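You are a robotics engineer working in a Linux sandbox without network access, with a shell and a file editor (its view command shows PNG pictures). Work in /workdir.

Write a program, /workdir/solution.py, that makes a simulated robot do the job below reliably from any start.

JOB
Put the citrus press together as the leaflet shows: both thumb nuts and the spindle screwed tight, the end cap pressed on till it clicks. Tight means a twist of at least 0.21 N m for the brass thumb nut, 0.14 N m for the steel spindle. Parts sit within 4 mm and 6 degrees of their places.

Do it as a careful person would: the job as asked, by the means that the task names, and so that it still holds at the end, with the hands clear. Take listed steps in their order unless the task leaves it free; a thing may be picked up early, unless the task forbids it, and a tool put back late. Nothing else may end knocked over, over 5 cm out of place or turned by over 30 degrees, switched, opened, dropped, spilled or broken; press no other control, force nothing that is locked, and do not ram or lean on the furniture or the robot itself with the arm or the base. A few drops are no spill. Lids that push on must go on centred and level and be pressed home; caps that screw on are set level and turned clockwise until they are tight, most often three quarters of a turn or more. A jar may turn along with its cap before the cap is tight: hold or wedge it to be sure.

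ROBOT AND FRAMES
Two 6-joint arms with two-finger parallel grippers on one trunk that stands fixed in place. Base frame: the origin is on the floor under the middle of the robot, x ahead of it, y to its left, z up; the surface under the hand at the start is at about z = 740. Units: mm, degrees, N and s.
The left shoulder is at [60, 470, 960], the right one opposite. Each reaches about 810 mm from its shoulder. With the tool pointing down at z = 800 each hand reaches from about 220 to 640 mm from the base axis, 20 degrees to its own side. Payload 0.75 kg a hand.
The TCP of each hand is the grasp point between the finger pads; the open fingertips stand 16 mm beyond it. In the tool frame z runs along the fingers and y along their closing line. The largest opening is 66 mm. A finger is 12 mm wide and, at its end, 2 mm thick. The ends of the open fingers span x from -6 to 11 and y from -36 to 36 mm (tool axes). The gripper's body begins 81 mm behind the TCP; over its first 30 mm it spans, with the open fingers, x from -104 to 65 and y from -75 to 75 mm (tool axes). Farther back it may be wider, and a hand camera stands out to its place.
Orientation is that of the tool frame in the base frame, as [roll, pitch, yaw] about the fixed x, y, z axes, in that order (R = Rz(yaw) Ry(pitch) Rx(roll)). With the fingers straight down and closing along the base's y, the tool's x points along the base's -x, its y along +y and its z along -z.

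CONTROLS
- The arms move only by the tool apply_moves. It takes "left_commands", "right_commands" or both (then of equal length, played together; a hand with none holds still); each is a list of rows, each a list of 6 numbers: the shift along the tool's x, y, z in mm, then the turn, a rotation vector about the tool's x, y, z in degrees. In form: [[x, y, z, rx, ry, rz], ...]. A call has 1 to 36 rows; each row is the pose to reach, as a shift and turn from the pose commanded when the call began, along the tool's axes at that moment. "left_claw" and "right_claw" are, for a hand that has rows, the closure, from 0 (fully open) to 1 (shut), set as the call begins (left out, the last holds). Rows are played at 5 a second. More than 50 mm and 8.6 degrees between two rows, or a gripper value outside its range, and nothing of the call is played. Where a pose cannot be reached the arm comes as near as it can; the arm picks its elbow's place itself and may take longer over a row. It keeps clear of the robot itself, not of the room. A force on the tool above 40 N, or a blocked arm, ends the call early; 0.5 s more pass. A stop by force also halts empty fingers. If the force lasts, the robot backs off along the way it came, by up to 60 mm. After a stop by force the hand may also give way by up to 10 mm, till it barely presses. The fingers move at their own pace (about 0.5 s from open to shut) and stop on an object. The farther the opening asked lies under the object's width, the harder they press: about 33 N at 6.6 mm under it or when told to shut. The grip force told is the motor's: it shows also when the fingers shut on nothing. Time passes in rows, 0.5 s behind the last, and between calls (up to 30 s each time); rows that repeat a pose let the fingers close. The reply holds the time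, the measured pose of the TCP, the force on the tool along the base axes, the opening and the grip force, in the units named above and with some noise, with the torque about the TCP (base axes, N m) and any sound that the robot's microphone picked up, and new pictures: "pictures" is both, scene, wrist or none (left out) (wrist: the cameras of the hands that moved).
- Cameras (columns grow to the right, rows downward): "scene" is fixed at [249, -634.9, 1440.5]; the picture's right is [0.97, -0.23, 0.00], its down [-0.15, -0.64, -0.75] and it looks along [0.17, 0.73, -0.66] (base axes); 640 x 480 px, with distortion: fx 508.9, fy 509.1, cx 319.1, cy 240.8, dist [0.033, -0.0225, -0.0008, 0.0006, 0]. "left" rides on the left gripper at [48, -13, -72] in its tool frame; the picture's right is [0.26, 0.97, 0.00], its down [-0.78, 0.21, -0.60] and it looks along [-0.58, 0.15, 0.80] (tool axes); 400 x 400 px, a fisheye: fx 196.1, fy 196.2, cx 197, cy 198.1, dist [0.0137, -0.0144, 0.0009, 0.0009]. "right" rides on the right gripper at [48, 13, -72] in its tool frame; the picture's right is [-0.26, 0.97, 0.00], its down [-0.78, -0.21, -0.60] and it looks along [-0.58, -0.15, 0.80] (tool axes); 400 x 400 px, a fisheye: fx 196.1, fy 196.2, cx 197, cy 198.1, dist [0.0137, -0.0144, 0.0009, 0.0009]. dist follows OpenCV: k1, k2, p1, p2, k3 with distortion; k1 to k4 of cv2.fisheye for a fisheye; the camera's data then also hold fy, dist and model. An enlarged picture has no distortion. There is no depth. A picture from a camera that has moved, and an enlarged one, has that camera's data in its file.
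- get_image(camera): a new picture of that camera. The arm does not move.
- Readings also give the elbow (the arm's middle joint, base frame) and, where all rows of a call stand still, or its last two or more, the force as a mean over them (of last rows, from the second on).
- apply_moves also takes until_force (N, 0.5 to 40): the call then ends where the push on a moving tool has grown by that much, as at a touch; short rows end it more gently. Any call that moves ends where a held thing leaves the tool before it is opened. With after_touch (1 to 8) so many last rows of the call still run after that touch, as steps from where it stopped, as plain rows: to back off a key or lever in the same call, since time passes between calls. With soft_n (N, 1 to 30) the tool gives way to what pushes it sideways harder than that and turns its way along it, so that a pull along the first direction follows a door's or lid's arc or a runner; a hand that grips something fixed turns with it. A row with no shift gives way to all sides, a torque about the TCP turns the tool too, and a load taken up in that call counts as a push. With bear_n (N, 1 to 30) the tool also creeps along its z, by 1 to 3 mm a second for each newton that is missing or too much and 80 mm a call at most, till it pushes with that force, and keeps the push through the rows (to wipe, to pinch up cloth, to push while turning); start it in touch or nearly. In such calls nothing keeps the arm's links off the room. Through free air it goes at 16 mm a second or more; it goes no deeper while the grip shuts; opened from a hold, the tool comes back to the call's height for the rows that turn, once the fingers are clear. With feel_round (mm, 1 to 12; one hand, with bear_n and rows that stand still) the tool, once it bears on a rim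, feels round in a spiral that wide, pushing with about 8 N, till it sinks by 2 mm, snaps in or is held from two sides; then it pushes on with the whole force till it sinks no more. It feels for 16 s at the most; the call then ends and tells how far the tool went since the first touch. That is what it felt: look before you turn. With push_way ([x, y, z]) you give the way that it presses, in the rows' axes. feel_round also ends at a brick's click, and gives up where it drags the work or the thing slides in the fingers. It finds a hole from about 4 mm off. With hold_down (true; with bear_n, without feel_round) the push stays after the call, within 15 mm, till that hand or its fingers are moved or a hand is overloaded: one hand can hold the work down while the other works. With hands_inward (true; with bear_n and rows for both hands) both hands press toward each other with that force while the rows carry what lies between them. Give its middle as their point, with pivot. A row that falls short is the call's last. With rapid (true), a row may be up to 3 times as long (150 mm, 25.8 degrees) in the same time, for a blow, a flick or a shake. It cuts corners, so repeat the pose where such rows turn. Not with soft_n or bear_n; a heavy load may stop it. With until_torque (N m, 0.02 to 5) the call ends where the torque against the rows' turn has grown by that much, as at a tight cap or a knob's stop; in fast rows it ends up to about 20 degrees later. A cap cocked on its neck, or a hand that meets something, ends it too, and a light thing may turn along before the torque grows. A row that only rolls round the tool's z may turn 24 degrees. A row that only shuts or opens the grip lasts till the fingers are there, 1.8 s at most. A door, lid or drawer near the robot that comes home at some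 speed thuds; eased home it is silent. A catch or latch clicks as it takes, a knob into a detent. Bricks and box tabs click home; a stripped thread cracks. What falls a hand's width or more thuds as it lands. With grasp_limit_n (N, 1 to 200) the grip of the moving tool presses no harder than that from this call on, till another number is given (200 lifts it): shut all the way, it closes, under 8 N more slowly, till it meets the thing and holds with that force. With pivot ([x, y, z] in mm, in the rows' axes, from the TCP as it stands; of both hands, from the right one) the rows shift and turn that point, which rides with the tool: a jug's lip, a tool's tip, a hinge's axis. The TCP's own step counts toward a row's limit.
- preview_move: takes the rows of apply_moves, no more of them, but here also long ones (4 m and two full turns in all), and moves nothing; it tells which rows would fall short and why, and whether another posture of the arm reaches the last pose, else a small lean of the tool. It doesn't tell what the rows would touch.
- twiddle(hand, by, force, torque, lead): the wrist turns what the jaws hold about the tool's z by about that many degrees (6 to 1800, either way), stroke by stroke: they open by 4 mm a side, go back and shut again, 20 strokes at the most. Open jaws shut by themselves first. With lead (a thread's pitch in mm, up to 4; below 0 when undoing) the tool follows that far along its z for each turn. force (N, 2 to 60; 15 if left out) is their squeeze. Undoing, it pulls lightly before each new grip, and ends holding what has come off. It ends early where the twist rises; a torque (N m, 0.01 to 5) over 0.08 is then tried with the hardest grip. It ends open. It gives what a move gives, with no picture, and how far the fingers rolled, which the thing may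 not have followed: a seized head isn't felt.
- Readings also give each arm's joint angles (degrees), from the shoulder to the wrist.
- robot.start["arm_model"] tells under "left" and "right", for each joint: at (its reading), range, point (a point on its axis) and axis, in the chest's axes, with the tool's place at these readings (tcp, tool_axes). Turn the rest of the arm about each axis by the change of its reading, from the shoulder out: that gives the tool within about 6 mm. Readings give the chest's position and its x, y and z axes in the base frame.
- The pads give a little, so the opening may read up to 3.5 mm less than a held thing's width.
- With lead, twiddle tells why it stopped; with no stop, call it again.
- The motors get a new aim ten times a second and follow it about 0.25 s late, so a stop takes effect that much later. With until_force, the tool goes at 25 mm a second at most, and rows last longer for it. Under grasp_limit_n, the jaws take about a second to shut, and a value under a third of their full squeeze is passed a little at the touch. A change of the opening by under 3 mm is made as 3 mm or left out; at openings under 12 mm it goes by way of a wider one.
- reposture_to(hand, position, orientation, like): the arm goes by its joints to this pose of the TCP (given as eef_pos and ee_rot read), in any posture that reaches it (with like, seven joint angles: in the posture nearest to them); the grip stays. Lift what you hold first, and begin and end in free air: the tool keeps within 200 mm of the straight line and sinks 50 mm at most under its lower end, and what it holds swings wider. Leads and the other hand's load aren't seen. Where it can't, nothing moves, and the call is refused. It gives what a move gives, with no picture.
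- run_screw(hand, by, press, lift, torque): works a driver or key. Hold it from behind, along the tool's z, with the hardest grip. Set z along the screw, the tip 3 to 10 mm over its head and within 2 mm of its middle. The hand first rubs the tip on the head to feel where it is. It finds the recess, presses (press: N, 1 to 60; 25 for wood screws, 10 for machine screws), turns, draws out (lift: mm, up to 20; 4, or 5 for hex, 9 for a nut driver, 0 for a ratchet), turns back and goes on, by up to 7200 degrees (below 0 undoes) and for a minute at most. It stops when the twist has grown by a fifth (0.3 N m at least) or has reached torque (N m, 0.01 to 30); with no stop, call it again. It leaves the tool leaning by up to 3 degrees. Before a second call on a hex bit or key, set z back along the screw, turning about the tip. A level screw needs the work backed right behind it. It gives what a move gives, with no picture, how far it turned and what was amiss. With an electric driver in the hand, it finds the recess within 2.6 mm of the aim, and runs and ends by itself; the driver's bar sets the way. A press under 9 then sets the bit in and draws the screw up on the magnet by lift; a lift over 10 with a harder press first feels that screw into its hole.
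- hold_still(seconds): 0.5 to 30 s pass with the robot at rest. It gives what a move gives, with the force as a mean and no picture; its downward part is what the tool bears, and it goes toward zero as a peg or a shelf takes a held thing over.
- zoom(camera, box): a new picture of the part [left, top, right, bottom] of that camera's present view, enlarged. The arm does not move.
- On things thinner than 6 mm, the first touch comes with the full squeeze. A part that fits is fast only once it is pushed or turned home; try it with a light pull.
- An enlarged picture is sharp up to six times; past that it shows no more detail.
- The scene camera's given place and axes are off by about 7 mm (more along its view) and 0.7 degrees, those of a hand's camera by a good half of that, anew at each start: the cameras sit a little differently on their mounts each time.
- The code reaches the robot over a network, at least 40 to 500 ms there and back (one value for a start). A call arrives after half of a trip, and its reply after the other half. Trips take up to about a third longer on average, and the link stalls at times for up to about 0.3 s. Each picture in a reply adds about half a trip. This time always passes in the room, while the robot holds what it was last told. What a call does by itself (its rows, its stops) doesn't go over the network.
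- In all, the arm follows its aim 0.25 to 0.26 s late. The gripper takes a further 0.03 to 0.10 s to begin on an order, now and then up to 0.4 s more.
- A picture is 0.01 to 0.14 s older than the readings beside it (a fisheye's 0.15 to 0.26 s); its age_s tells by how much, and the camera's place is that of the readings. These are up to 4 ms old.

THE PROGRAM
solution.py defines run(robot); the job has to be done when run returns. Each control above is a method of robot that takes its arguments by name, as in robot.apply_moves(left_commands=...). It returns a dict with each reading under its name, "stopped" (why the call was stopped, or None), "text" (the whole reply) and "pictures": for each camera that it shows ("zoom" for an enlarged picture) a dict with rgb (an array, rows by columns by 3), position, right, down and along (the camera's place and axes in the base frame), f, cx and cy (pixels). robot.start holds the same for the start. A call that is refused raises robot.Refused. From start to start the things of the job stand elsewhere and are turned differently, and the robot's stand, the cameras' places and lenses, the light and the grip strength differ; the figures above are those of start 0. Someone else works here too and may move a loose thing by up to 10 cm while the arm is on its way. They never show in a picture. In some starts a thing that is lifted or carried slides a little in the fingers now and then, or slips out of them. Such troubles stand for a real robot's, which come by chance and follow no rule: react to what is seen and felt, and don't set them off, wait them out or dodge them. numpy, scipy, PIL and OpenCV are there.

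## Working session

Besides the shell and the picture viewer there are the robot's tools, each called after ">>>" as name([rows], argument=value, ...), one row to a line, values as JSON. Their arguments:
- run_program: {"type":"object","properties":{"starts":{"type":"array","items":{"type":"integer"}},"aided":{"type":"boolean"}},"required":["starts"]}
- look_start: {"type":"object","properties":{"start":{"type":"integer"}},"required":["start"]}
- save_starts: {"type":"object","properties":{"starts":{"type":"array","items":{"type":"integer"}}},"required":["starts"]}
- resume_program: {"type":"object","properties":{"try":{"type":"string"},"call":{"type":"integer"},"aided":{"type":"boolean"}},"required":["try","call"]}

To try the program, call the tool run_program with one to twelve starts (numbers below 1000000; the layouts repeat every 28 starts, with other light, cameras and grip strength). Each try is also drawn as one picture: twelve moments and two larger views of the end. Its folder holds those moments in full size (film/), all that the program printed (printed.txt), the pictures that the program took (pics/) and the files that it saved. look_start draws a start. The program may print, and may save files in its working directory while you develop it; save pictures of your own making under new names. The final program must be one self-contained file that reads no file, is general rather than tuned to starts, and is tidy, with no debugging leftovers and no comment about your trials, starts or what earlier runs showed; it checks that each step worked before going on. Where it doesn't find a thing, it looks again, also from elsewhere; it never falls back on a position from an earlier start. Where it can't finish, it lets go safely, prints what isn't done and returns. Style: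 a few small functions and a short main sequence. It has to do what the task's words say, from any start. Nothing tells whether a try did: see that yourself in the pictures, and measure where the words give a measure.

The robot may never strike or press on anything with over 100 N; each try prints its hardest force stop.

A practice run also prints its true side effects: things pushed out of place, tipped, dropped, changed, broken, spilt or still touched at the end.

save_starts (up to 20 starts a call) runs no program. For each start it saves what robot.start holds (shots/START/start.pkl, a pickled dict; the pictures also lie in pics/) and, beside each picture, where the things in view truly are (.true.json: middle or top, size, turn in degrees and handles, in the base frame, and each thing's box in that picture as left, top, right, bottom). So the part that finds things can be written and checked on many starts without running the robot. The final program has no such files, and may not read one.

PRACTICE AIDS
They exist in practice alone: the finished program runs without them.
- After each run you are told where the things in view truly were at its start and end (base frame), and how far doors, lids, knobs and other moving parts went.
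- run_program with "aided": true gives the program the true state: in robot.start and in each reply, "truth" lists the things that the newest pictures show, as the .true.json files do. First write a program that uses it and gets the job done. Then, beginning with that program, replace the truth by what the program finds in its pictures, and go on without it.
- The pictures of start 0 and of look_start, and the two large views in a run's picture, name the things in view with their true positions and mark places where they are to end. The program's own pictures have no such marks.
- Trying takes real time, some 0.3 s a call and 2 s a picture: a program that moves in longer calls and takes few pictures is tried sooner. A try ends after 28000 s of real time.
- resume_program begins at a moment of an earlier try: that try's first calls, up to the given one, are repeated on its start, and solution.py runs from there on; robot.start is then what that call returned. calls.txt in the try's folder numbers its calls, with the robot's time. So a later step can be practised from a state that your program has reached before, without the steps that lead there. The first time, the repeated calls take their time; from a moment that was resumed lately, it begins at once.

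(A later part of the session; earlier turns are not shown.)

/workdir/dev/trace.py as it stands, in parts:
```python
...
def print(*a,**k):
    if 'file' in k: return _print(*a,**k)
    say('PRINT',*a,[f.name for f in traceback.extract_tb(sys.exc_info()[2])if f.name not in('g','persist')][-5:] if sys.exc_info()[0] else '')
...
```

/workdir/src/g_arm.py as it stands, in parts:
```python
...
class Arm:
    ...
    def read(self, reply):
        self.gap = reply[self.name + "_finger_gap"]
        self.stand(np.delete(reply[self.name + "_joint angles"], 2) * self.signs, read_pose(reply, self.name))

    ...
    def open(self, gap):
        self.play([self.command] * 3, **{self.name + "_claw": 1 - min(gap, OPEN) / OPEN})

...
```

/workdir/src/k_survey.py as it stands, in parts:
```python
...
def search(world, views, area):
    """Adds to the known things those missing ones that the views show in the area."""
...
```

>>> run_program(starts=[0,2,3,5,8,19])

```text
start 0: the program ran to its end; ended at 1765 s after 1438 calls; force stops 0; side effects: cp nut1 is still touched; picture: runs/031_start0/film.png
truly, at the start (base frame, mm): press base middle [474.0, 55.0, 857.0], turned 87.0 degrees; black drip dish middle [666.0, 386.0, 747.0], turned -69.0 degrees; juice beaker middle [646.0, 293.0, 770.0], turned -106.0 degrees; wide red bracket middle [471.0, 260.0, 744.0], turned 88.0 degrees; juice cone middle [591.0, 131.0, 754.0], turned 58.0 degrees; brass pip sieve middle [345.0, -97.0, 748.0], turned 73.0 degrees; ribbed reamer middle [305.0, -258.0, 757.0], turned -51.0 degrees; black sleeve middle [286.0, -197.0, 782.0], turned 165.0 degrees; return spring middle [327.0, -161.0, 767.0], turned 99.0 degrees; black sleeve middle [606.0, 44.0, 782.0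], turned 102.0 degrees; return spring middle [315.0, -34.0, 767.0], turned 42.0 degrees; domed press plate middle [386.0, 337.0, 751.0], turned -90.0 degrees; narrow red bridge middle [313.0, 379.0, 747.0], turned 101.0 degrees; black handwheel middle [346.0, 37.0, 746.0], turned -61.0 degrees; brass thumb nut middle [621.0, 106.0, 747.0], turned 21.0 degrees; brass thumb nut middle [376.0, 173.0, 747.0], turned -86.0 degrees
truly, at the end (base frame, mm): press base middle [384.0, 83.0, 858.0], turned 33.0 degrees; black drip dish middle [383.0, 83.0, 762.0], turned -97.0 degrees; juice beaker middle [384.0, 82.0, 789.0], turned -114.0 degrees; wide red bracket middle [384.0, 83.0, 850.0], turned 32.0 degrees; juice cone middle [384.0, 83.0, 848.0], turned 45.0 degrees; brass pip sieve middle [384.0, 83.0, 864.0], turned -39.0 degrees; ribbed reamer middle [384.0, 83.0, 882.0], turned -52.0 degrees; black sleeve middle [335.0, 52.0, 803.0], turned 123.0 degrees; return spring middle [335.0, 51.0, 881.0], turned 71.0 degrees; black sleeve middle [432.0, 114.0, 803.0], turned 61.0 degrees; return spring middle [433.0, 113.0, 881.0], turned 0.0 degrees; domed press plate middle [385.0, 82.0, 920.0], turned 33.0 degrees; narrow red bridge middle [385.0, 81.0, 955.0], turned -147.0 degrees; black handwheel middle [531.0, 419.0, 746.0], turned -17.0 degrees; brass thumb nut middle [621.0, 106.0, 747.0], turned 21.0 degrees; brass thumb nut middle [336.0, 50.0, 969.0], turned -112.0 degrees

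start 2: the program ran to its end; ended at 902 s after 614 calls; force stops 0; side effects: cp reamer is still touched; picture: runs/031_start2/film.png
truly, at the start (base frame, mm): press base middle [533.0, 0.0, 857.0], turned -169.0 degrees; black drip dish middle [728.0, 284.0, 747.0], turned 173.0 degrees; juice beaker middle [652.0, 179.0, 770.0], turned -5.0 degrees; wide red bracket middle [493.0, 217.0, 744.0], turned -80.0 degrees; juice cone middle [376.0, -14.0, 754.0], turned -81.0 degrees; brass pip sieve middle [325.0, -184.0, 748.0], turned 62.0 degrees; ribbed reamer middle [352.0, -364.0, 757.0], turned 63.0 degrees; black sleeve middle [629.0, -230.0, 782.0], turned 5.0 degrees; return spring middle [286.0, -314.0, 767.0], turned -70.0 degrees; black sleeve middle [336.0, -268.0, 782.0], turned -72.0 degrees; return spring middle [391.0, -172.0, 767.0], turned 2.0 degrees; domed press plate middle [388.0, 186.0, 751.0], turned -83.0 degrees; narrow red bridge middle [289.0, 225.0, 747.0], turned -70.0 degrees; black handwheel middle [430.0, -116.0, 746.0], turned 169.0 degrees; brass thumb nut middle [294.0, 7.0, 747.0], turned 26.0 degrees; brass thumb nut middle [287.0, -84.0, 747.0], turned -54.0 degrees
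truly, at the end (base frame, mm): press base middle [368.0, 110.0, 857.0], turned 167.0 degrees; black drip dish middle [369.0, 110.0, 761.0], turned 94.0 degrees; juice beaker middle [370.0, 109.0, 788.0], turned -61.0 degrees; wide red bracket middle [367.0, 111.0, 849.0], turned 167.0 degrees; juice cone middle [367.0, 111.0, 847.0], turned 27.0 degrees; brass pip sieve middle [368.0, 111.0, 863.0], turned 124.0 degrees; ribbed reamer middle [544.0, 57.0, 849.0], turned 63.0 degrees; black sleeve middle [425.0, 98.0, 802.0], turned 84.0 degrees; return spring middle [286.0, -314.0, 767.0], turned -70.0 degrees; black sleeve middle [311.0, 123.0, 802.0], turned -101.0 degrees; return spring middle [391.0, -172.0, 767.0], turned 2.0 degrees; domed press plate middle [376.0, 238.0, 751.0], turned -45.0 degrees; narrow red bridge middle [572.0, 224.0, 747.0], turned -75.0 degrees; black handwheel middle [430.0, -116.0, 746.0], turned 169.0 degrees; brass thumb nut middle [294.0, 7.0, 747.0], turned 26.0 degrees; brass thumb nut middle [287.0, -84.0, 747.0], turned -54.0 degrees

start 3: the program ran to its end; ended at 2376 s after 1652 calls; force stops 0; side effects: none; picture: runs/031_start3/film.png
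truly, at the start (base frame, mm): press base middle [599.0, 124.0, 857.0], turned -161.0 degrees; black drip dish middle [655.0, 445.0, 747.0], turned -11.0 degrees; juice beaker middle [745.0, 404.0, 770.0], turned 118.0 degrees; wide red bracket middle [530.0, 370.0, 744.0], turned -90.0 degrees; juice cone middle [325.0, -68.0, 755.0], turned 119.0 degrees; brass pip sieve middle [367.0, -88.0, 748.0], turned -107.0 degrees; ribbed reamer middle [328.0, -203.0, 757.0], turned -19.0 degrees; black sleeve middle [382.0, 65.0, 782.0], turned -179.0 degrees; return spring middle [446.0, 87.0, 767.0], turned 122.0 degrees; black sleeve middle [415.0, -229.0, 782.0], turned -162.0 degrees; return spring middle [640.0, 12.0, 767.0], turned 116.0 degrees; domed press plate middle [439.0, 348.0, 751.0], turned -83.0 degrees; narrow red bridge middle [345.0, 309.0, 747.0], turned -89.0 degrees; black handwheel middle [438.0, 205.0, 746.0], turned 40.0 degrees; brass thumb nut middle [712.0, 258.0, 747.0], turned -66.0 degrees; brass thumb nut middle [604.0, 329.0, 747.0], turned -162.0 degrees
truly, at the end (base frame, mm): press base middle [369.0, 111.0, 857.0], turned -154.0 degrees; black drip dish middle [370.0, 112.0, 761.0], turned -46.0 degrees; juice beaker middle [370.0, 112.0, 788.0], turned 71.0 degrees; wide red bracket middle [370.0, 111.0, 849.0], turned 26.0 degrees; juice cone middle [371.0, 112.0, 847.0], turned 84.0 degrees; brass pip sieve middle [370.0, 113.0, 863.0], turned -126.0 degrees; ribbed reamer middle [370.0, 114.0, 881.0], turned 20.0 degrees; black sleeve middle [317.0, 85.0, 802.0], turned -121.0 degrees; return spring middle [318.0, 85.0, 880.0], turned 59.0 degrees; black sleeve middle [421.0, 136.0, 802.0], turned -134.0 degrees; return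 spring middle [421.0, 136.0, 880.0], turned 97.0 degrees; domed press plate middle [370.0, 111.0, 919.0], turned 26.0 degrees; narrow red bridge middle [369.0, 110.0, 954.0], turned 26.0 degrees; black handwheel middle [370.0, 110.0, 983.0], turned 35.0 degrees; brass thumb nut middle [421.0, 136.0, 968.0], turned -96.0 degrees; brass thumb nut middle [317.0, 85.0, 968.0], turned 154.0 degrees

start 5: the program ran to its end; ended at 1408 s after 1104 calls; force stops 0; side effects: none; picture: runs/031_start5/film.png
truly, at the start (base frame, mm): press base middle [483.0, -44.0, 857.0], turned -87.0 degrees; black drip dish middle [612.0, 225.0, 747.0], turned -18.0 degrees; juice beaker middle [595.0, -20.0, 770.0], turned 14.0 degrees; wide red bracket middle [522.0, 145.0, 744.0], turned 97.0 degrees; juice cone middle [608.0, -125.0, 754.0], turned -61.0 degrees; brass pip sieve middle [353.0, -89.0, 748.0], turned 94.0 degrees; ribbed reamer middle [289.0, -262.0, 757.0], turned -54.0 degrees; black sleeve middle [358.0, -402.0, 782.0], turned -31.0 degrees; return spring middle [343.0, -322.0, 767.0], turned -109.0 degrees; black sleeve middle [689.0, -133.0, 782.0], turned -149.0 degrees; return spring middle [366.0, -168.0, 767.0], turned 3.0 degrees; domed press plate middle [394.0, 192.0, 751.0], turned -90.0 degrees; narrow red bridge middle [274.0, 137.0, 747.0], turned 93.0 degrees; black handwheel middle [303.0, 0.0, 746.0], turned -68.0 degrees; brass thumb nut middle [647.0, 80.0, 747.0], turned 108.0 degrees; brass thumb nut middle [381.0, 29.0, 747.0], turned 6.0 degrees
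truly, at the end (base frame, mm): press base middle [396.0, 139.0, 857.0], turned -78.0 degrees; black drip dish middle [396.0, 139.0, 761.0], turned 58.0 degrees; juice beaker middle [397.0, 138.0, 788.0], turned 10.0 degrees; wide red bracket middle [395.0, 139.0, 849.0], turned -78.0 degrees; juice cone middle [608.0, -125.0, 754.0], turned -61.0 degrees; brass pip sieve middle [353.0, -89.0, 748.0], turned 94.0 degrees; ribbed reamer middle [289.0, -262.0, 757.0], turned -54.0 degrees; black sleeve middle [408.0, 83.0, 802.0], turned -49.0 degrees; return spring middle [343.0, -322.0, 767.0], turned -109.0 degrees; black sleeve middle [384.0, 196.0, 802.0], turned -123.0 degrees; return spring middle [366.0, -168.0, 767.0], turned 3.0 degrees; domed press plate middle [290.0, -136.0, 751.0], turned -90.0 degrees; narrow red bridge middle [274.0, 137.0, 747.0], turned 93.0 degrees; black handwheel middle [303.0, 0.0, 746.0], turned -68.0 degrees; brass thumb nut middle [647.0, 80.0, 747.0], turned 108.0 degrees; brass thumb nut middle [335.0, 58.0, 747.0], turned 141.0 degrees

start 8: the program ran to its end; ended at 63 s after 35 calls; force stops 0; side effects: none; picture: runs/031_start8/film.png
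truly, at the start (base frame, mm): press base middle [480.0, -21.0, 857.0], turned -88.0 degrees; black drip dish middle [636.0, 261.0, 747.0], turned -155.0 degrees; juice beaker middle [645.0, 71.0, 770.0], turned 163.0 degrees; wide red bracket middle [504.0, 268.0, 744.0], turned -111.0 degrees; juice cone middle [638.0, -267.0, 755.0], turned 66.0 degrees; brass pip sieve middle [336.0, -172.0, 748.0], turned 152.0 degrees; ribbed reamer middle [367.0, -395.0, 757.0], turned 77.0 degrees; black sleeve middle [614.0, -22.0, 782.0], turned -153.0 degrees; return spring middle [336.0, -74.0, 767.0], turned 143.0 degrees; black sleeve middle [552.0, -388.0, 782.0], turned -52.0 degrees; return spring middle [624.0, -117.0, 767.0], turned -5.0 degrees; domed press plate middle [377.0, 183.0, 751.0], turned -85.0 degrees; narrow red bridge middle [309.0, 229.0, 747.0], turned -92.0 degrees; black handwheel middle [287.0, 16.0, 746.0], turned -176.0 degrees; brass thumb nut middle [353.0, -26.0, 747.0], turned 99.0 degrees; brass thumb nut middle [251.0, 211.0, 747.0], turned -23.0 degrees
truly, at the end (base frame, mm): press base middle [480.0, -21.0, 857.0], turned -88.0 degrees; black drip dish middle [636.0, 261.0, 747.0], turned -155.0 degrees; juice beaker middle [645.0, 71.0, 770.0], turned 163.0 degrees; wide red bracket middle [504.0, 268.0, 744.0], turned -111.0 degrees; juice cone middle [638.0, -267.0, 755.0], turned 66.0 degrees; brass pip sieve middle [336.0, -172.0, 748.0], turned 152.0 degrees; ribbed reamer middle [367.0, -395.0, 757.0], turned 77.0 degrees; black sleeve middle [614.0, -22.0, 782.0], turned -153.0 degrees; return spring middle [336.0, -74.0, 767.0], turned 143.0 degrees; black sleeve middle [552.0, -388.0, 782.0], turned -52.0 degrees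; return spring middle [624.0, -117.0, 767.0], turned -5.0 degrees; domed press plate middle [377.0, 183.0, 751.0], turned -85.0 degrees; narrow red bridge middle [309.0, 229.0, 747.0], turned -92.0 degrees; black handwheel middle [287.0, 16.0, 746.0], turned -176.0 degrees; brass thumb nut middle [353.0, -26.0, 747.0], turned 99.0 degrees; brass thumb nut middle [251.0, 211.0, 747.0], turned -23.0 degrees

start 19: the program ran to its end; ended at 61 s after 41 calls; force stops 0; side effects: none; picture: runs/031_start19/film.png
truly, at the start (base frame, mm): press base middle [540.0, -32.0, 857.0], turned 32.0 degrees; black drip dish middle [479.0, 365.0, 747.0], turned -26.0 degrees; juice beaker middle [626.0, 127.0, 770.0], turned -94.0 degrees; wide red bracket middle [503.0, 202.0, 744.0], turned -110.0 degrees; juice cone middle [635.0, -220.0, 755.0], turned -78.0 degrees; brass pip sieve middle [324.0, -227.0, 748.0], turned -93.0 degrees; ribbed reamer middle [280.0, -326.0, 757.0], turned -102.0 degrees; black sleeve middle [288.0, -378.0, 782.0], turned -156.0 degrees; return spring middle [283.0, -38.0, 767.0], turned 13.0 degrees; black sleeve middle [741.0, -252.0, 782.0], turned -7.0 degrees; return spring middle [358.0, -298.0, 767.0], turned -171.0 degrees; domed press plate middle [334.0, 310.0, 751.0], turned -40.0 degrees; narrow red bridge middle [298.0, 100.0, 747.0], turned 116.0 degrees; black handwheel middle [367.0, -121.0, 746.0], turned 86.0 degrees; brass thumb nut middle [416.0, 100.0, 747.0], turned 92.0 degrees; brass thumb nut middle [620.0, 246.0, 747.0], turned -92.0 degrees
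truly, at the end (base frame, mm): press base middle [540.0, -32.0, 857.0], turned 32.0 degrees; black drip dish middle [479.0, 365.0, 747.0], turned -26.0 degrees; juice beaker middle [626.0, 127.0, 770.0], turned -94.0 degrees; wide red bracket middle [503.0, 202.0, 744.0], turned -110.0 degrees; juice cone middle [635.0, -220.0, 755.0], turned -78.0 degrees; brass pip sieve middle [324.0, -227.0, 748.0], turned -93.0 degrees; ribbed reamer middle [280.0, -326.0, 757.0], turned -102.0 degrees; return spring middle [283.0, -38.0, 767.0], turned 13.0 degrees; black sleeve middle [741.0, -252.0, 782.0], turned -7.0 degrees; return spring middle [358.0, -298.0, 767.0], turned -171.0 degrees; domed press plate middle [334.0, 310.0, 751.0], turned -40.0 degrees; narrow red bridge middle [298.0, 100.0, 747.0], turned 116.0 degrees; black handwheel middle [367.0, -121.0, 746.0], turned 86.0 degrees; brass thumb nut middle [416.0, 100.0, 747.0], turned 92.0 degrees; brass thumb nut middle [620.0, 246.0, 747.0], turned -92.0 degrees; steel spindle middle [354.0, -366.0, 753.0], turned -123.0 degrees
```

```bash
cd /workdir; cat > sm.py <<'E'
import sys,re,glob
for d in sorted(sum((glob.glob(f'/workdir/runs/{a}*') for a in sys.argv[1:]),[])):
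    out=[];L=open(d+'/dbg.txt').read().split('\n')
    for l in L:
        m=re.match(r' *([\d.]+) #(\d+) +(.*)',l)
        if not m:
            if re.match(r'\w*Error|.*Trouble:',l): out.append('\n  !! '+l[:200])
            continue
        t,n,s=m.groups()
        if s.startswith('PRINT'): out.append(f'\n  {t} #{n} '+s[6:230].replace("'",'')+'\n  ')
        elif s.startswith('PICK'): w=s.split(' [')[0].split();out.append(f"{w[-2][:5]}:{w[-1][0]}{re.search(r'tilt (\d+)',s)[1]}")
        elif s.startswith('DONE'): out.append('OK')
        elif s.startswith('TOWED'): out.append('towed'+re.sub(r'\.\d*|\s+(?=\])','',s[5:]).replace('  ',' '))
        elif s.startswith('HEARD'): out.append(f'({s[6:]}#{n})')
        elif 'STOPPED' in s: out.append(f'(STOP#{n})')
        elif s.startswith('WIGGLE'): out.append('~')
        elif 'MISSING' in s and not s.endswith('[]'): out.append('MISSING'+s.split('MISSING')[1])
        elif s.startswith('real'): out.append(f'| {t} s, '+s)
    print('==',d.split('/')[-1],' '.join(out))
E
python3 sm.py 031
```

```text
== 031_start0 handw:l0 towed [408 70] 53 nut:l0 towed [377 85] 32 dish:l45 OK beake:l50 OK sleev:r55 OK sleev:l55 OK brack:l10 OK cone:l60 OK sieve:l25 
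  723.2 #458 Trouble: apply_moves was refused: row 20 steps farther than a row can; nothing moved [follow, play, act, call, call]
   sieve:l35 sieve:l0 OK reame:r0 reame:l35 OK sprin:r35 OK sprin:l35 OK plate:l0 OK bridg:l0 OK nut:l0 
  1172.2 #831 Trouble: the thumb nut is not where it was [screw_on, put_in, pass_gate, watch, confirm]
   nut:l0 OK (STOP#1000) 
  1397.6 #1000 Trouble: stopped in row 21 (left hand): the held thing left the tool; the commanded pose is now the measured one [screw_on, roll]
   (STOP#1089) 
  1474.1 #1089 Trouble: stopped in row 10 (left hand): the held thing left the tool; the commanded pose is now the measured one [screw_on, roll]
   (STOP#1174) 
  1544.6 #1174 Trouble: stopped in row 21 (left hand): the held thing left the tool; the commanded pose is now the measured one [screw_on, roll]
   (STOP#1266) 
  1627.7 #1266 Trouble: stopped in row 11 (left hand): the held thing left the tool; the commanded pose is now the measured one [screw_on, roll]
   (STOP#1351) 
  1696.7 #1351 Trouble: stopped in row 12 (left hand): the held thing left the tool; the commanded pose is now the measured one [screw_on, roll]
   (STOP#1437) 
  1765.5 #1437 Trouble: stopped in row 15 (left hand): the held thing left the tool; the commanded pose is now the measured one [screw_on, roll]
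   
  1765.5 #1437 Given up (too many tries). Not done: thumb nut, thumb nut, spindle, handwheel, end cap [run]
   | 1765.5 s, real 2025 s cpu 532 s
== 031_start19 
  54.0 #41 Given up (the base was not found). Not done: drip dish, beaker, sleeve, sleeve, bracket, juice cone, pip sieve, reamer, spring, spring, press plate, bridge, thumb nut, thumb nut, spindle, handwheel, end cap [run, survey,
   | 54.0 s, real 76 s cpu 27 s
== 031_start2 plate:l0 plate:l0 bridg:l0 cone:r25 cap:l0 towed [469 43] -16 towed [381 88] -23 towed [370 111] -13 dish:l45 OK beake:l60 OK sleev:r62 OK sleev:r62 OK brack:l10 OK cone:r45 OK sieve:r45 OK reame:r45 
  885.3 #599 Trouble: the reamer is not where it was [put_in, fetch, watch, confirm]
   
  893.3 #603 Trouble: the right arm cannot go there in a straight line [get_clear, put_down, go, go]
   
  895.2 #605 Trouble: the right arm cannot go there in a straight line [get_clear, put_down, go, go]
   
  896.7 #607 Trouble: the right arm cannot go there in a straight line [get_clear, put_down, go, go]
   
  898.2 #610 Trouble: the right arm cannot go there in a straight line [get_clear, put_down, go, go]
   
  900.1 #612 Trouble: the right arm cannot go there in a straight line [get_clear, put_down, go, go]
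   
  901.6 #614 Trouble: the right arm cannot go there in a straight line [get_clear, put_down, go, go]
   
  901.6 #614 Given up (too many tries). Not done: reamer, spring, spring, press plate, bridge, thumb nut, thumb nut, spindle, handwheel, end cap [run]
   | 901.6 s, real 867 s cpu 171 s
== 031_start3 sleev:l0 sprin:l0 spind:l90 cap:l0 handw:l0 towed [501 101] 17 towed [401 91] 10 towed [373 95] 17 dish:l45 OK beake:l50 OK sleev:l62 OK sleev:r55 ~ OK brack:l10 OK cone:l45 OK sieve:l45 OK reame:r45 OK sprin:l0 OK sprin:l55 OK plate:l0 OK bridg:l0 OK nut:l0 OK (STOP#886) 
  1356.3 #886 Trouble: stopped in row 10 (left hand): the held thing left the tool; the commanded pose is now the measured one [screw_on, roll]
   (STOP#971) 
  1436.9 #971 Trouble: stopped in row 12 (left hand): the held thing left the tool; the commanded pose is now the measured one [screw_on, roll]
   (STOP#1056) 
  1516.4 #1056 Trouble: stopped in row 21 (left hand): the held thing left the tool; the commanded pose is now the measured one [screw_on, roll]
   OK nut:l38 OK (STOP#1267) 
  1822.6 #1267 Trouble: stopped in row 20 (left hand): the held thing left the tool; the commanded pose is now the measured one [screw_on, roll]
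   (STOP#1359) 
  1911.2 #1359 Trouble: stopped in row 20 (left hand): the held thing left the tool; the commanded pose is now the measured one [screw_on, roll]
   OK spind:l40 OK OK handw:l25 OK cap:l37 OK (snap#1646) OK 
  2375.2 #1652 The press is put together. 
   | 2375.2 s, real 2443 s cpu 323 s
== 031_start5 plate:l25 brack:l10 nut:l0 
  267.8 #175 Trouble: the thumb nut is not where it was [bring_base_near, set_down, put_down, confirm]
   towed [450 45] 101 nut:l0 
  390.6 #276 Trouble: the thumb nut is not where it was [bring_base_near, set_down, pick, approach, confirm]
   nut:l25 towed [410 128] 109 towed [393 138] 101 dish:l45 ~ ~ OK beake:r35 beake:l50 OK sleev:r55 OK sleev:r55 sleev:l55 OK brack:l10 (STOP#676) (thud#676) 
  1030.7 #676 Trouble: stopped in row 2 (left hand): the held thing left the tool; the commanded pose is now the measured one [go, go, follow, follow, play]
   MISSING ['bracket'] 
  1094.8 #752 Trouble: the bracket was not found [put_in, fetch]
   MISSING ['bracket'] 
  1157.6 #822 Trouble: the bracket was not found [put_in, fetch]
   MISSING ['bracket'] 
  1219.6 #891 Trouble: the bracket was not found [put_in, fetch]
   MISSING ['bracket'] 
  1283.4 #963 Trouble: the bracket was not found [put_in, fetch]
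   MISSING ['bracket'] 
  1347.1 #1035 Trouble: the bracket was not found [put_in, fetch]
   MISSING ['bracket'] 
  1408.0 #1103 Trouble: the bracket was not found [put_in, fetch]
   
  1408.0 #1103 Given up (too many tries). Not done: bracket, juice cone, pip sieve, reamer, spring, spring, press plate, bridge, thumb nut, thumb nut, spindle, handwheel, end cap [run]
   | 1408.0 s, real 1291 s cpu 242 s
== 031_start8 
  58.7 #35 Given up (the base was not found). Not done: drip dish, beaker, sleeve, sleeve, bracket, juice cone, pip sieve, reamer, spring, spring, press plate, bridge, thumb nut, thumb nut, spindle, handwheel, end cap [run, survey,
   | 58.7 s, real 51 s cpu 11 s
```

```bash
cd /workdir && ls && wc -l src/*.py && cat mk.sh && ls runs | tail -20
```

```text
dev
mk.sh
mont.py
pics
runs
shots
sm.py
solution.py
src
start0
tab.py
v
  119 src/a_geometry.py
  136 src/b_shapes.py
   91 src/c_parts.py
  102 src/d_robot.py
  132 src/e_belief.py
  233 src/f_pictures.py
  153 src/g_arm.py
  140 src/h_search.py
   70 src/i_world.py
   81 src/j_ways.py
  115 src/k_survey.py
  139 src/l_grasps.py
  127 src/m_skills.py
  144 src/n_tow.py
   97 src/o_fitting.py
   90 src/p_screwing.py
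   69 src/q_main.py
 2038 total
#!/bin/bash
# mk.sh [dev files]: builds solution.py
cd /workdir
if [ $# = 0 ]; then cat src/[a-z]_*.py > solution.py; else cat src/[a-z]_*.py dev/show.py dev/dbg.py "$@" > solution.py; fi
python3 -c "exec(open('solution.py').read())" && wc -l solution.py
020_start1
020_start17
020_start19
021_start1
021_start19
022_start1
023_start1
024_start1
025_start1
026_start1
027_start1
028_start1
029_start1
030_start5
031_start0
031_start19
031_start2
031_start3
031_start5
031_start8
```

```bash
cd /workdir && cat src/a_geometry.py src/b_shapes.py src/c_parts.py
```

```text
"""Put the citrus press together.

Every part has a shape model whose edges are fitted to the pictures. One Kalman filter
holds the parts' poses together with the errors of the joints and cameras, so each look
also calibrates the robot. Grasps and ways are checked against the same models.
Units are mm and degrees; a pose is a 4 x 4 matrix; a twist is a shift and a rotation
vector along a pose's own axes.
"""
import contextlib
import copy
import functools
import itertools
import operator
from collections import namedtuple

import cv2
import numpy as np
from scipy.ndimage import maximum_filter
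from scipy.spatial import ConvexHull
from scipy.spatial.transform import Rotation

TABLE = 740.0
UP = np.array([0.0, 0.0, 1.0])


class Trouble(Exception):
    """A step did not work."""


# ---------------------------------------------------------------- geometry

norm, first = np.linalg.norm, operator.itemgetter(0)


def unit(v):
    return v / np.maximum(norm(v, axis=-1, keepdims=True), 1e-9)


def pose(shift=(0, 0, 0), turn=(0, 0, 0)):
    T = np.eye(4)
    T[:3, :3] = cv2.Rodrigues(np.radians(np.asarray(turn, float)))[0]
    T[:3, 3] = shift
    return T


def about(axis, angle):
    """A turn about the x, y or z axis."""
    i, j = {"x": (1, 2), "y": (2, 0), "z": (0, 1)}[axis]
    T = np.eye(4)
    T[i, i] = T[j, j] = np.cos(np.radians(angle))
    T[j, i] = np.sin(np.radians(angle))
    T[i, j] = -T[j, i]
    return T


def shift(x=0, y=0, z=0):
    T = np.eye(4)
    T[:3, 3] = x, y, z
    return T


def inv(T):
    out = np.eye(4)
    out[:3, :3] = T[:3, :3].T
    out[:3, 3] = -T[:3, 3] @ T[:3, :3]
    return out


def carry(T, points):
    return np.asarray(points) @ T[:3, :3].T + T[:3, 3]


def twist(A, B):
    """The twist that takes pose A to pose B."""
    D = inv(A) @ B
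    return np.r_[D[:3, 3], np.degrees(Rotation.from_matrix(D[:3, :3]).as_rotvec())]


def moved(T, by):
    return T @ pose(by[:3], by[3:])


def transfer(T):
    """Maps a frame's twist to that of a frame fixed to it at T."""
    R = T[:3, :3].T
    return np.block([[R, np.radians(R @ np.cross(np.eye(3), T[:3, 3]).T)], [np.zeros((3, 3)), R]])


def angle(a, b):
    return np.degrees(np.arccos(np.clip(unit(a) @ unit(b), -1, 1)))


def heading(v):
    return np.degrees(np.arctan2(v[1], v[0]))


def leaning(place, yaw=0, tilt=0, spin=0):
    """A tool pose whose fingers lean from straight down toward the heading yaw."""
    return shift(*place) @ about("z", yaw) @ about("y", 180 - tilt) @ about("z", spin)


def pointing(place, target, spin=0):
    way = np.subtract(target, place)
    return leaning(place, heading(way), angle(way, -UP), spin)


def spread(mm, degrees):
    """Covariance of a twist; each argument is one number or three."""
    return np.diag(np.r_[np.broadcast_to(mm, 3), np.broadcast_to(degrees, 3)] ** 2.0)


def grid(*axes):
    return np.stack(np.meshgrid(*axes, indexing="ij"), -1).reshape(-1, len(axes))


def ramp(x, zero, one):
    return np.clip((x - zero) / (one - zero), 0, 1)


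# ---------------------------------------------------------------- shapes
# Edges are rows of a point and its tangent; a skin is points all over the surface.

RAY_STEPS = np.r_[np.arange(0.8, 8, 0.8), np.arange(8, 60, 2.0), np.arange(60, 260, 4.0)]


def segment(a, b, step):
    way = np.subtract(b, a)
    count = int(norm(way) / step + 0.5)
    share = (np.arange(count)[:, None] + 0.5) / max(count, 1)
    return np.c_[a + share * way, np.tile(unit(way), (count, 1))]


def circle(x, radius, z, step, y=0):
    count = max(12, int(2 * np.pi * radius / step))
    a = (np.arange(count) + 0.5) * 2 * np.pi / count
    c, s = np.cos(a), np.sin(a)
    return np.c_[x + radius * c, y + radius * s, np.full(count, z), -s, c, np.zeros(count)]


class Solid:
    def hides(self, points, eye):
        way = eye - points
        far = norm(way, axis=1, keepdims=True)
        steps = np.minimum(RAY_STEPS, far)[..., None]
        return self.holds(points[:, None] + steps * (way / far)[:, None]).any(1)


class Lathe(Solid):
    """A turned solid: a closed (radius, height) outline about an upright axis at x."""

    def __init__(self, outline, x=0):
        self.x, self.outline = x, np.array(outline, float)
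        self.sides = np.roll(self.outline, -1, 0) - self.outline
        self.normals = unit(self.sides[:, ::-1] * [1, -1])
        self.sharp = (self.normals * np.roll(self.normals, 1, 0)).sum(1) < 0.82
        self.bottom = self.outline[:, 1].min() - 1
        cells = (self.outline - [0, self.bottom]) * 4
        section = np.zeros(cells.max(0)[::-1].astype(int) + 5, np.uint8)
        cv2.fillPoly(section, [np.int32(np.round(cells * 16))], 1, shift=4)
        self.section = cv2.erode(section, np.ones((3, 3))) > 0

    def holds(self, points):
        rows, columns = self.section.shape
        r = np.hypot(points[..., 0] - self.x, points[..., 1]) * 4 + 0.5
        z = (points[..., 2] - self.bottom) * 4 + 0.5
        return self.section[np.clip(z, 0, rows - 1).astype(int), np.minimum(r, columns - 1).astype(int)]

    def skin(self, step):
        spots = [corner + share * side for corner, side in zip(self.outline, self.sides)
                 for share in np.arange(0, 0.99, 1 / np.ceil(norm(side) / step))]
        return np.vstack([circle(self.x, r, z, step)[:, :3] for r, z in spots])

    def edges(self, eye, step):
        eye = eye - [self.x, 0, 0]
        far, rows = np.hypot(*eye[:2]), []
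        for k, ((r, z), (dr, dz), (nr, nz)) in enumerate(zip(self.outline, self.sides, self.normals)):
            if r > 0:
                ring = circle(self.x, r, z, step)
                outward = ring[:, 4] * eye[0] - ring[:, 3] * eye[1] - r
                one, other = (n[0] * outward + n[1] * (eye[2] - z) > 0 for n in self.normals[[k - 1, k]])
                rows.append(ring[one | other if self.sharp[k] else one ^ other])
            grazing = nr * r - nz * (eye[2] - z)
            if abs(grazing) < nr * far:
                for a in np.radians(heading(eye)) + np.array([-1, 1]) * np.arccos(grazing / (nr * far)):
                    c, s = np.cos(a), np.sin(a)
                    start = np.array([self.x + r * c, r * s, z])
                    rows.append(segment(start, start + [dr * c, dr * s, dz], step))
        return np.vstack(rows)


def tube(inner, outer, length):
    return Lathe([(inner, 0), (outer, 0), (outer, length), (inner, length)])


class Slab(Solid):
    """A block lying on z = 0, with holes (x, y, radius, height of the floor)."""

    def __init__(self, length, width, height, holes):
        self.size, self.holes = np.array([length / 2, width / 2, height]), holes

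    def holds(self, points):
        x, y, z = np.moveaxis(points, -1, 0)
        inside = (abs(x) < self.size[0] - 0.2) & (abs(y) < self.size[1] - 0.2)
        inside &= (z > 0.2) & (z < self.size[2] - 0.2)
        for hx, hy, radius, floor in self.holes:
            inside &= (np.hypot(x - hx, y - hy) > radius + 0.2) | (z < floor - 0.2)
        return inside

    def skin(self, step):
        low = self.size * [-1, -1, 0]
        points = grid(*[np.linspace(a, b, int((b - a) / step) + 2) for a, b in zip(low, self.size)])
        points = points[((points == low) | (points == self.size)).any(1)]
        return points[self.holds(np.clip(points, low + 1, self.size - 1))]

    def edges(self, eye, step):
        corners = grid([-1, 1], [-1, 1], [0, 1]) * self.size
        rows = [segment(a, b, step) for a, b in itertools.combinations(corners, 2) if (a != b).sum() == 1]
        rows += [circle(x, r, z, step / 1.5, y) for x, y, r, floor in self.holes for z in (floor, self.size[2])]
        return np.vstack(rows)


class Hull:
    """A convex solid round the given corners."""

    def __init__(self, corners):
        self.corners = np.array(corners, float)
        self.planes = np.unique(ConvexHull(self.corners).equations.round(5), axis=0)
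        self.middle = (self.corners.min(0) + self.corners.max(0)) / 2
        self.radius = norm(self.corners - self.middle, axis=1).max()

    def skin(self):
        return np.vstack([np.linspace(a, b, int(norm(a - b) / 20) + 2)
                          for a, b in itertools.combinations(self.corners, 2)])

    def heights(self, points):
        """How far the points lie over each face."""
        return self.planes[:, :-1] @ np.atleast_2d(points).T + self.planes[:, -1:]

    def beyond(self, points):
        """How far, at least, each point lies outside."""
        return self.heights(points).max(0)

    def hides(self, points, eye):
        near, far = self.heights(points), self.heights(eye)
        crossing = near / np.where(abs(near - far) < 1e-9, 1e-9, near - far)
        enters = np.where(near > 0, np.where(far > 0, 2, crossing), 0).max(0)
        leaves = np.where((far > 0) & (near <= 0), crossing, 1).min(0)
        return (enters < leaves) & (far.max() > 3)


def box(xs, ys, zs):
    return Hull(grid(xs, ys, zs))


# ---------------------------------------------------------------- the parts

COLUMN = 58.0  # from the base's middle to each column
TIP = 235.0  # height of the columns
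RACK_HOLES = [(-30, y, 11.8, 5) for y in (-81, -27, 27, 81)] + [(50, 50, 22.8, 5), (50, -50, 6.3, 5)]


class Kind:
    """Shape and colour of a part. Its origin is the middle of its underside as assembled."""

    def __init__(self, name, colour, solids, count=1, symmetry=0, reversible=False, crispness=1.0):
        self.name, self.colour, self.solids, self.count = name, colour, solids, count
        self.symmetry = symmetry  # the turn after which it looks the same; 0 for a round part
        self.reversible = reversible  # whether it is the same upside down
        self.crispness = crispness  # how much of the modelled edges shows in pictures
        self.skin = np.vstack([solid.skin(5) for solid in solids])
        self.outlines = [skin[ConvexHull(skin).vertices] for skin in (solid.skin(8) for solid in solids)]
        low, high = self.skin.min(0), self.skin.max(0)
        self.bounds = box(*np.c_[low, high])
        self.height, self.radius = high[2], norm(self.skin[:, :2], axis=1).max()

    def rests(self):
        """The poses in which it may lie on z = 0, its middle over the origin; the upright one first."""
        if self.symmetry:
            return [np.eye(4)]
        outline = np.vstack([self.solids[0].outline * [sign, 1] for sign in (1, -1)])
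        hull, centre, rests = ConvexHull(outline), [0, self.skin[:, 2].mean()], [np.eye(4)]
        for (a, b), (nr, nz, offset) in zip(outline[hull.simplices], hull.equations):
            steady = norm(a - b) > -0.45 * (centre[1] * nz + offset) and 0 < (centre - a) @ (b - a) < (b - a) @ (b - a)
            if steady and nr > -1e-6 and -0.99 < nz < 1.01 - 0.1 * self.reversible:
                T = shift(z=-offset) @ about("y", 90 + heading((nr, nz)))
                rests.append(shift(-carry(T, self.bounds.middle)[0]) @ T)
        return sorted(rests, key=lambda T: -T[2, 2])

    def at_rest(self, T):
        """The pose of rest on the table that is nearly T; None if there is none."""
        middle = carry(T, self.bounds.middle)
        for rest in self.rests:
            off, height = angle(T[:3, 2], UP) - angle(rest[:3, 2], UP), TABLE + carry(rest, self.bounds.middle)[2]
            if abs(off) < 5 and abs(middle[2] - height) < 2:
                return pose((*middle[:2], height), off * unit(np.cross(T[:3, 2], UP))) @ shift(*-middle) @ T
        return None

    def holds(self, points):
        return np.any([solid.holds(points) for solid in self.solids], 0)

    def hides(self, points, eye):
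        hidden = self.bounds.hides(points, eye)
        hidden[hidden] = np.any([solid.hides(points[hidden], eye) for solid in self.solids], 0)
        return hidden

    def edges(self, eye, step):
        rows = np.vstack([solid.edges(eye, step) for solid in self.solids])
        return rows[~np.any([solid.hides(rows[:, :3], eye) for solid in self.solids], 0)]


def bar(width, height, hole, middle_hole=None):
    holes = [(-COLUMN, 0, hole, 0), (COLUMN, 0, hole, 0)]
    return Slab(152, width, height, holes + ([(0, 0, middle_hole, 0)] if middle_hole else []))


def column(x):
    return Lathe([(0, 20), (6, 20), (6, 206.5), (4, 206.5), (4, 234), (3, TIP), (0, TIP)], x)


BASE = Kind("base", "red", [Slab(170, 110, 20, [(0, 0, 29.8, 15)]), column(-COLUMN), column(COLUMN)], symmetry=180)
RACK = Kind("rack", "pine", [Slab(200, 210, 35, RACK_HOLES)], symmetry=360)
DISH = Kind("drip dish", "black", [Lathe([(0, 0), (29, 0), (29, 14), (25.4, 14), (25.4, 3), (0, 3)])])
BEAKER = Kind("beaker", "steel", [Lathe([(0, 0), (22.5, 0), (28, 60), (26.6, 60), (21.2, 2), (0, 2)])])
SLEEVE = Kind("sleeve", "black", [tube(6.6, 11, 85)], count=2, reversible=True)
BRACKET = Kind("bracket", "red", [bar(58, 8, 6.8, 22.2)], symmetry=180)
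CONE = Kind("juice cone", "steel", [
    Lathe([(4, 0), (7, 0), (20, 19.5), (29, 19.5), (29, 29), (19.3, 29), (18.3, 28), (18.3, 21)])])
SIEVE = Kind("pip sieve", "brass", [
    Lathe([(0, 0), (17, 0), (17, 7), (27, 7), (27, 16), (15.6, 16), (15.6, 9), (0, 9)])])
REAMER = Kind("reamer", "white", [
    Lathe([(0, 0), (14, 0), (14, 6), (18, 6), (18, 11), (16.5, 19), (13.5, 26), (9, 31.5), (3.5, 35), (0, 35)])])
SPRING = Kind("spring", "steel", [tube(8, 9.8, 55)], count=2, reversible=True, crispness=0.7)
PLATE = Kind("press plate", "steel", [
    bar(30, 8, 6.8), Lathe([(0, 0), (28, 0), (28, 4), (27, 10), (20, 16.5), (11, 21), (0, 22)])], symmetry=180, crispness=0.75)
BRIDGE = Kind("bridge", "red", [bar(30, 14, 4.5, 5.5)], symmetry=180)
NUT = Kind("thumb nut", "brass", [Lathe([(4.2, 0), (9, 0), (9, 5.5), (14.7, 5.5), (14.7, 15), (4.2, 15)])], count=2)
SPINDLE = Kind("spindle", "steel", [
    Lathe([(0, 0), (4.8, 0), (4.8, 27.5), (13, 27.5), (13, 42.5), (12, 43.5), (5, 43.5), (5, 65), (3, 67), (0, 67)])],
    crispness=0.65)
WHEEL = Kind("handwheel", "black", [tube(5.5, 27.4, 11.5)], reversible=True)
CAP = Kind("end cap", "red", [Lathe([(5, 0), (10, 0), (10, 13), (7, 17), (0, 17), (0, 12), (5, 12)])])
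LOOSE = [RACK, BRACKET, BRIDGE, PLATE, WHEEL, DISH, SIEVE, BEAKER, CONE, REAMER, SLEEVE, NUT, CAP, SPRING, SPINDLE]
```

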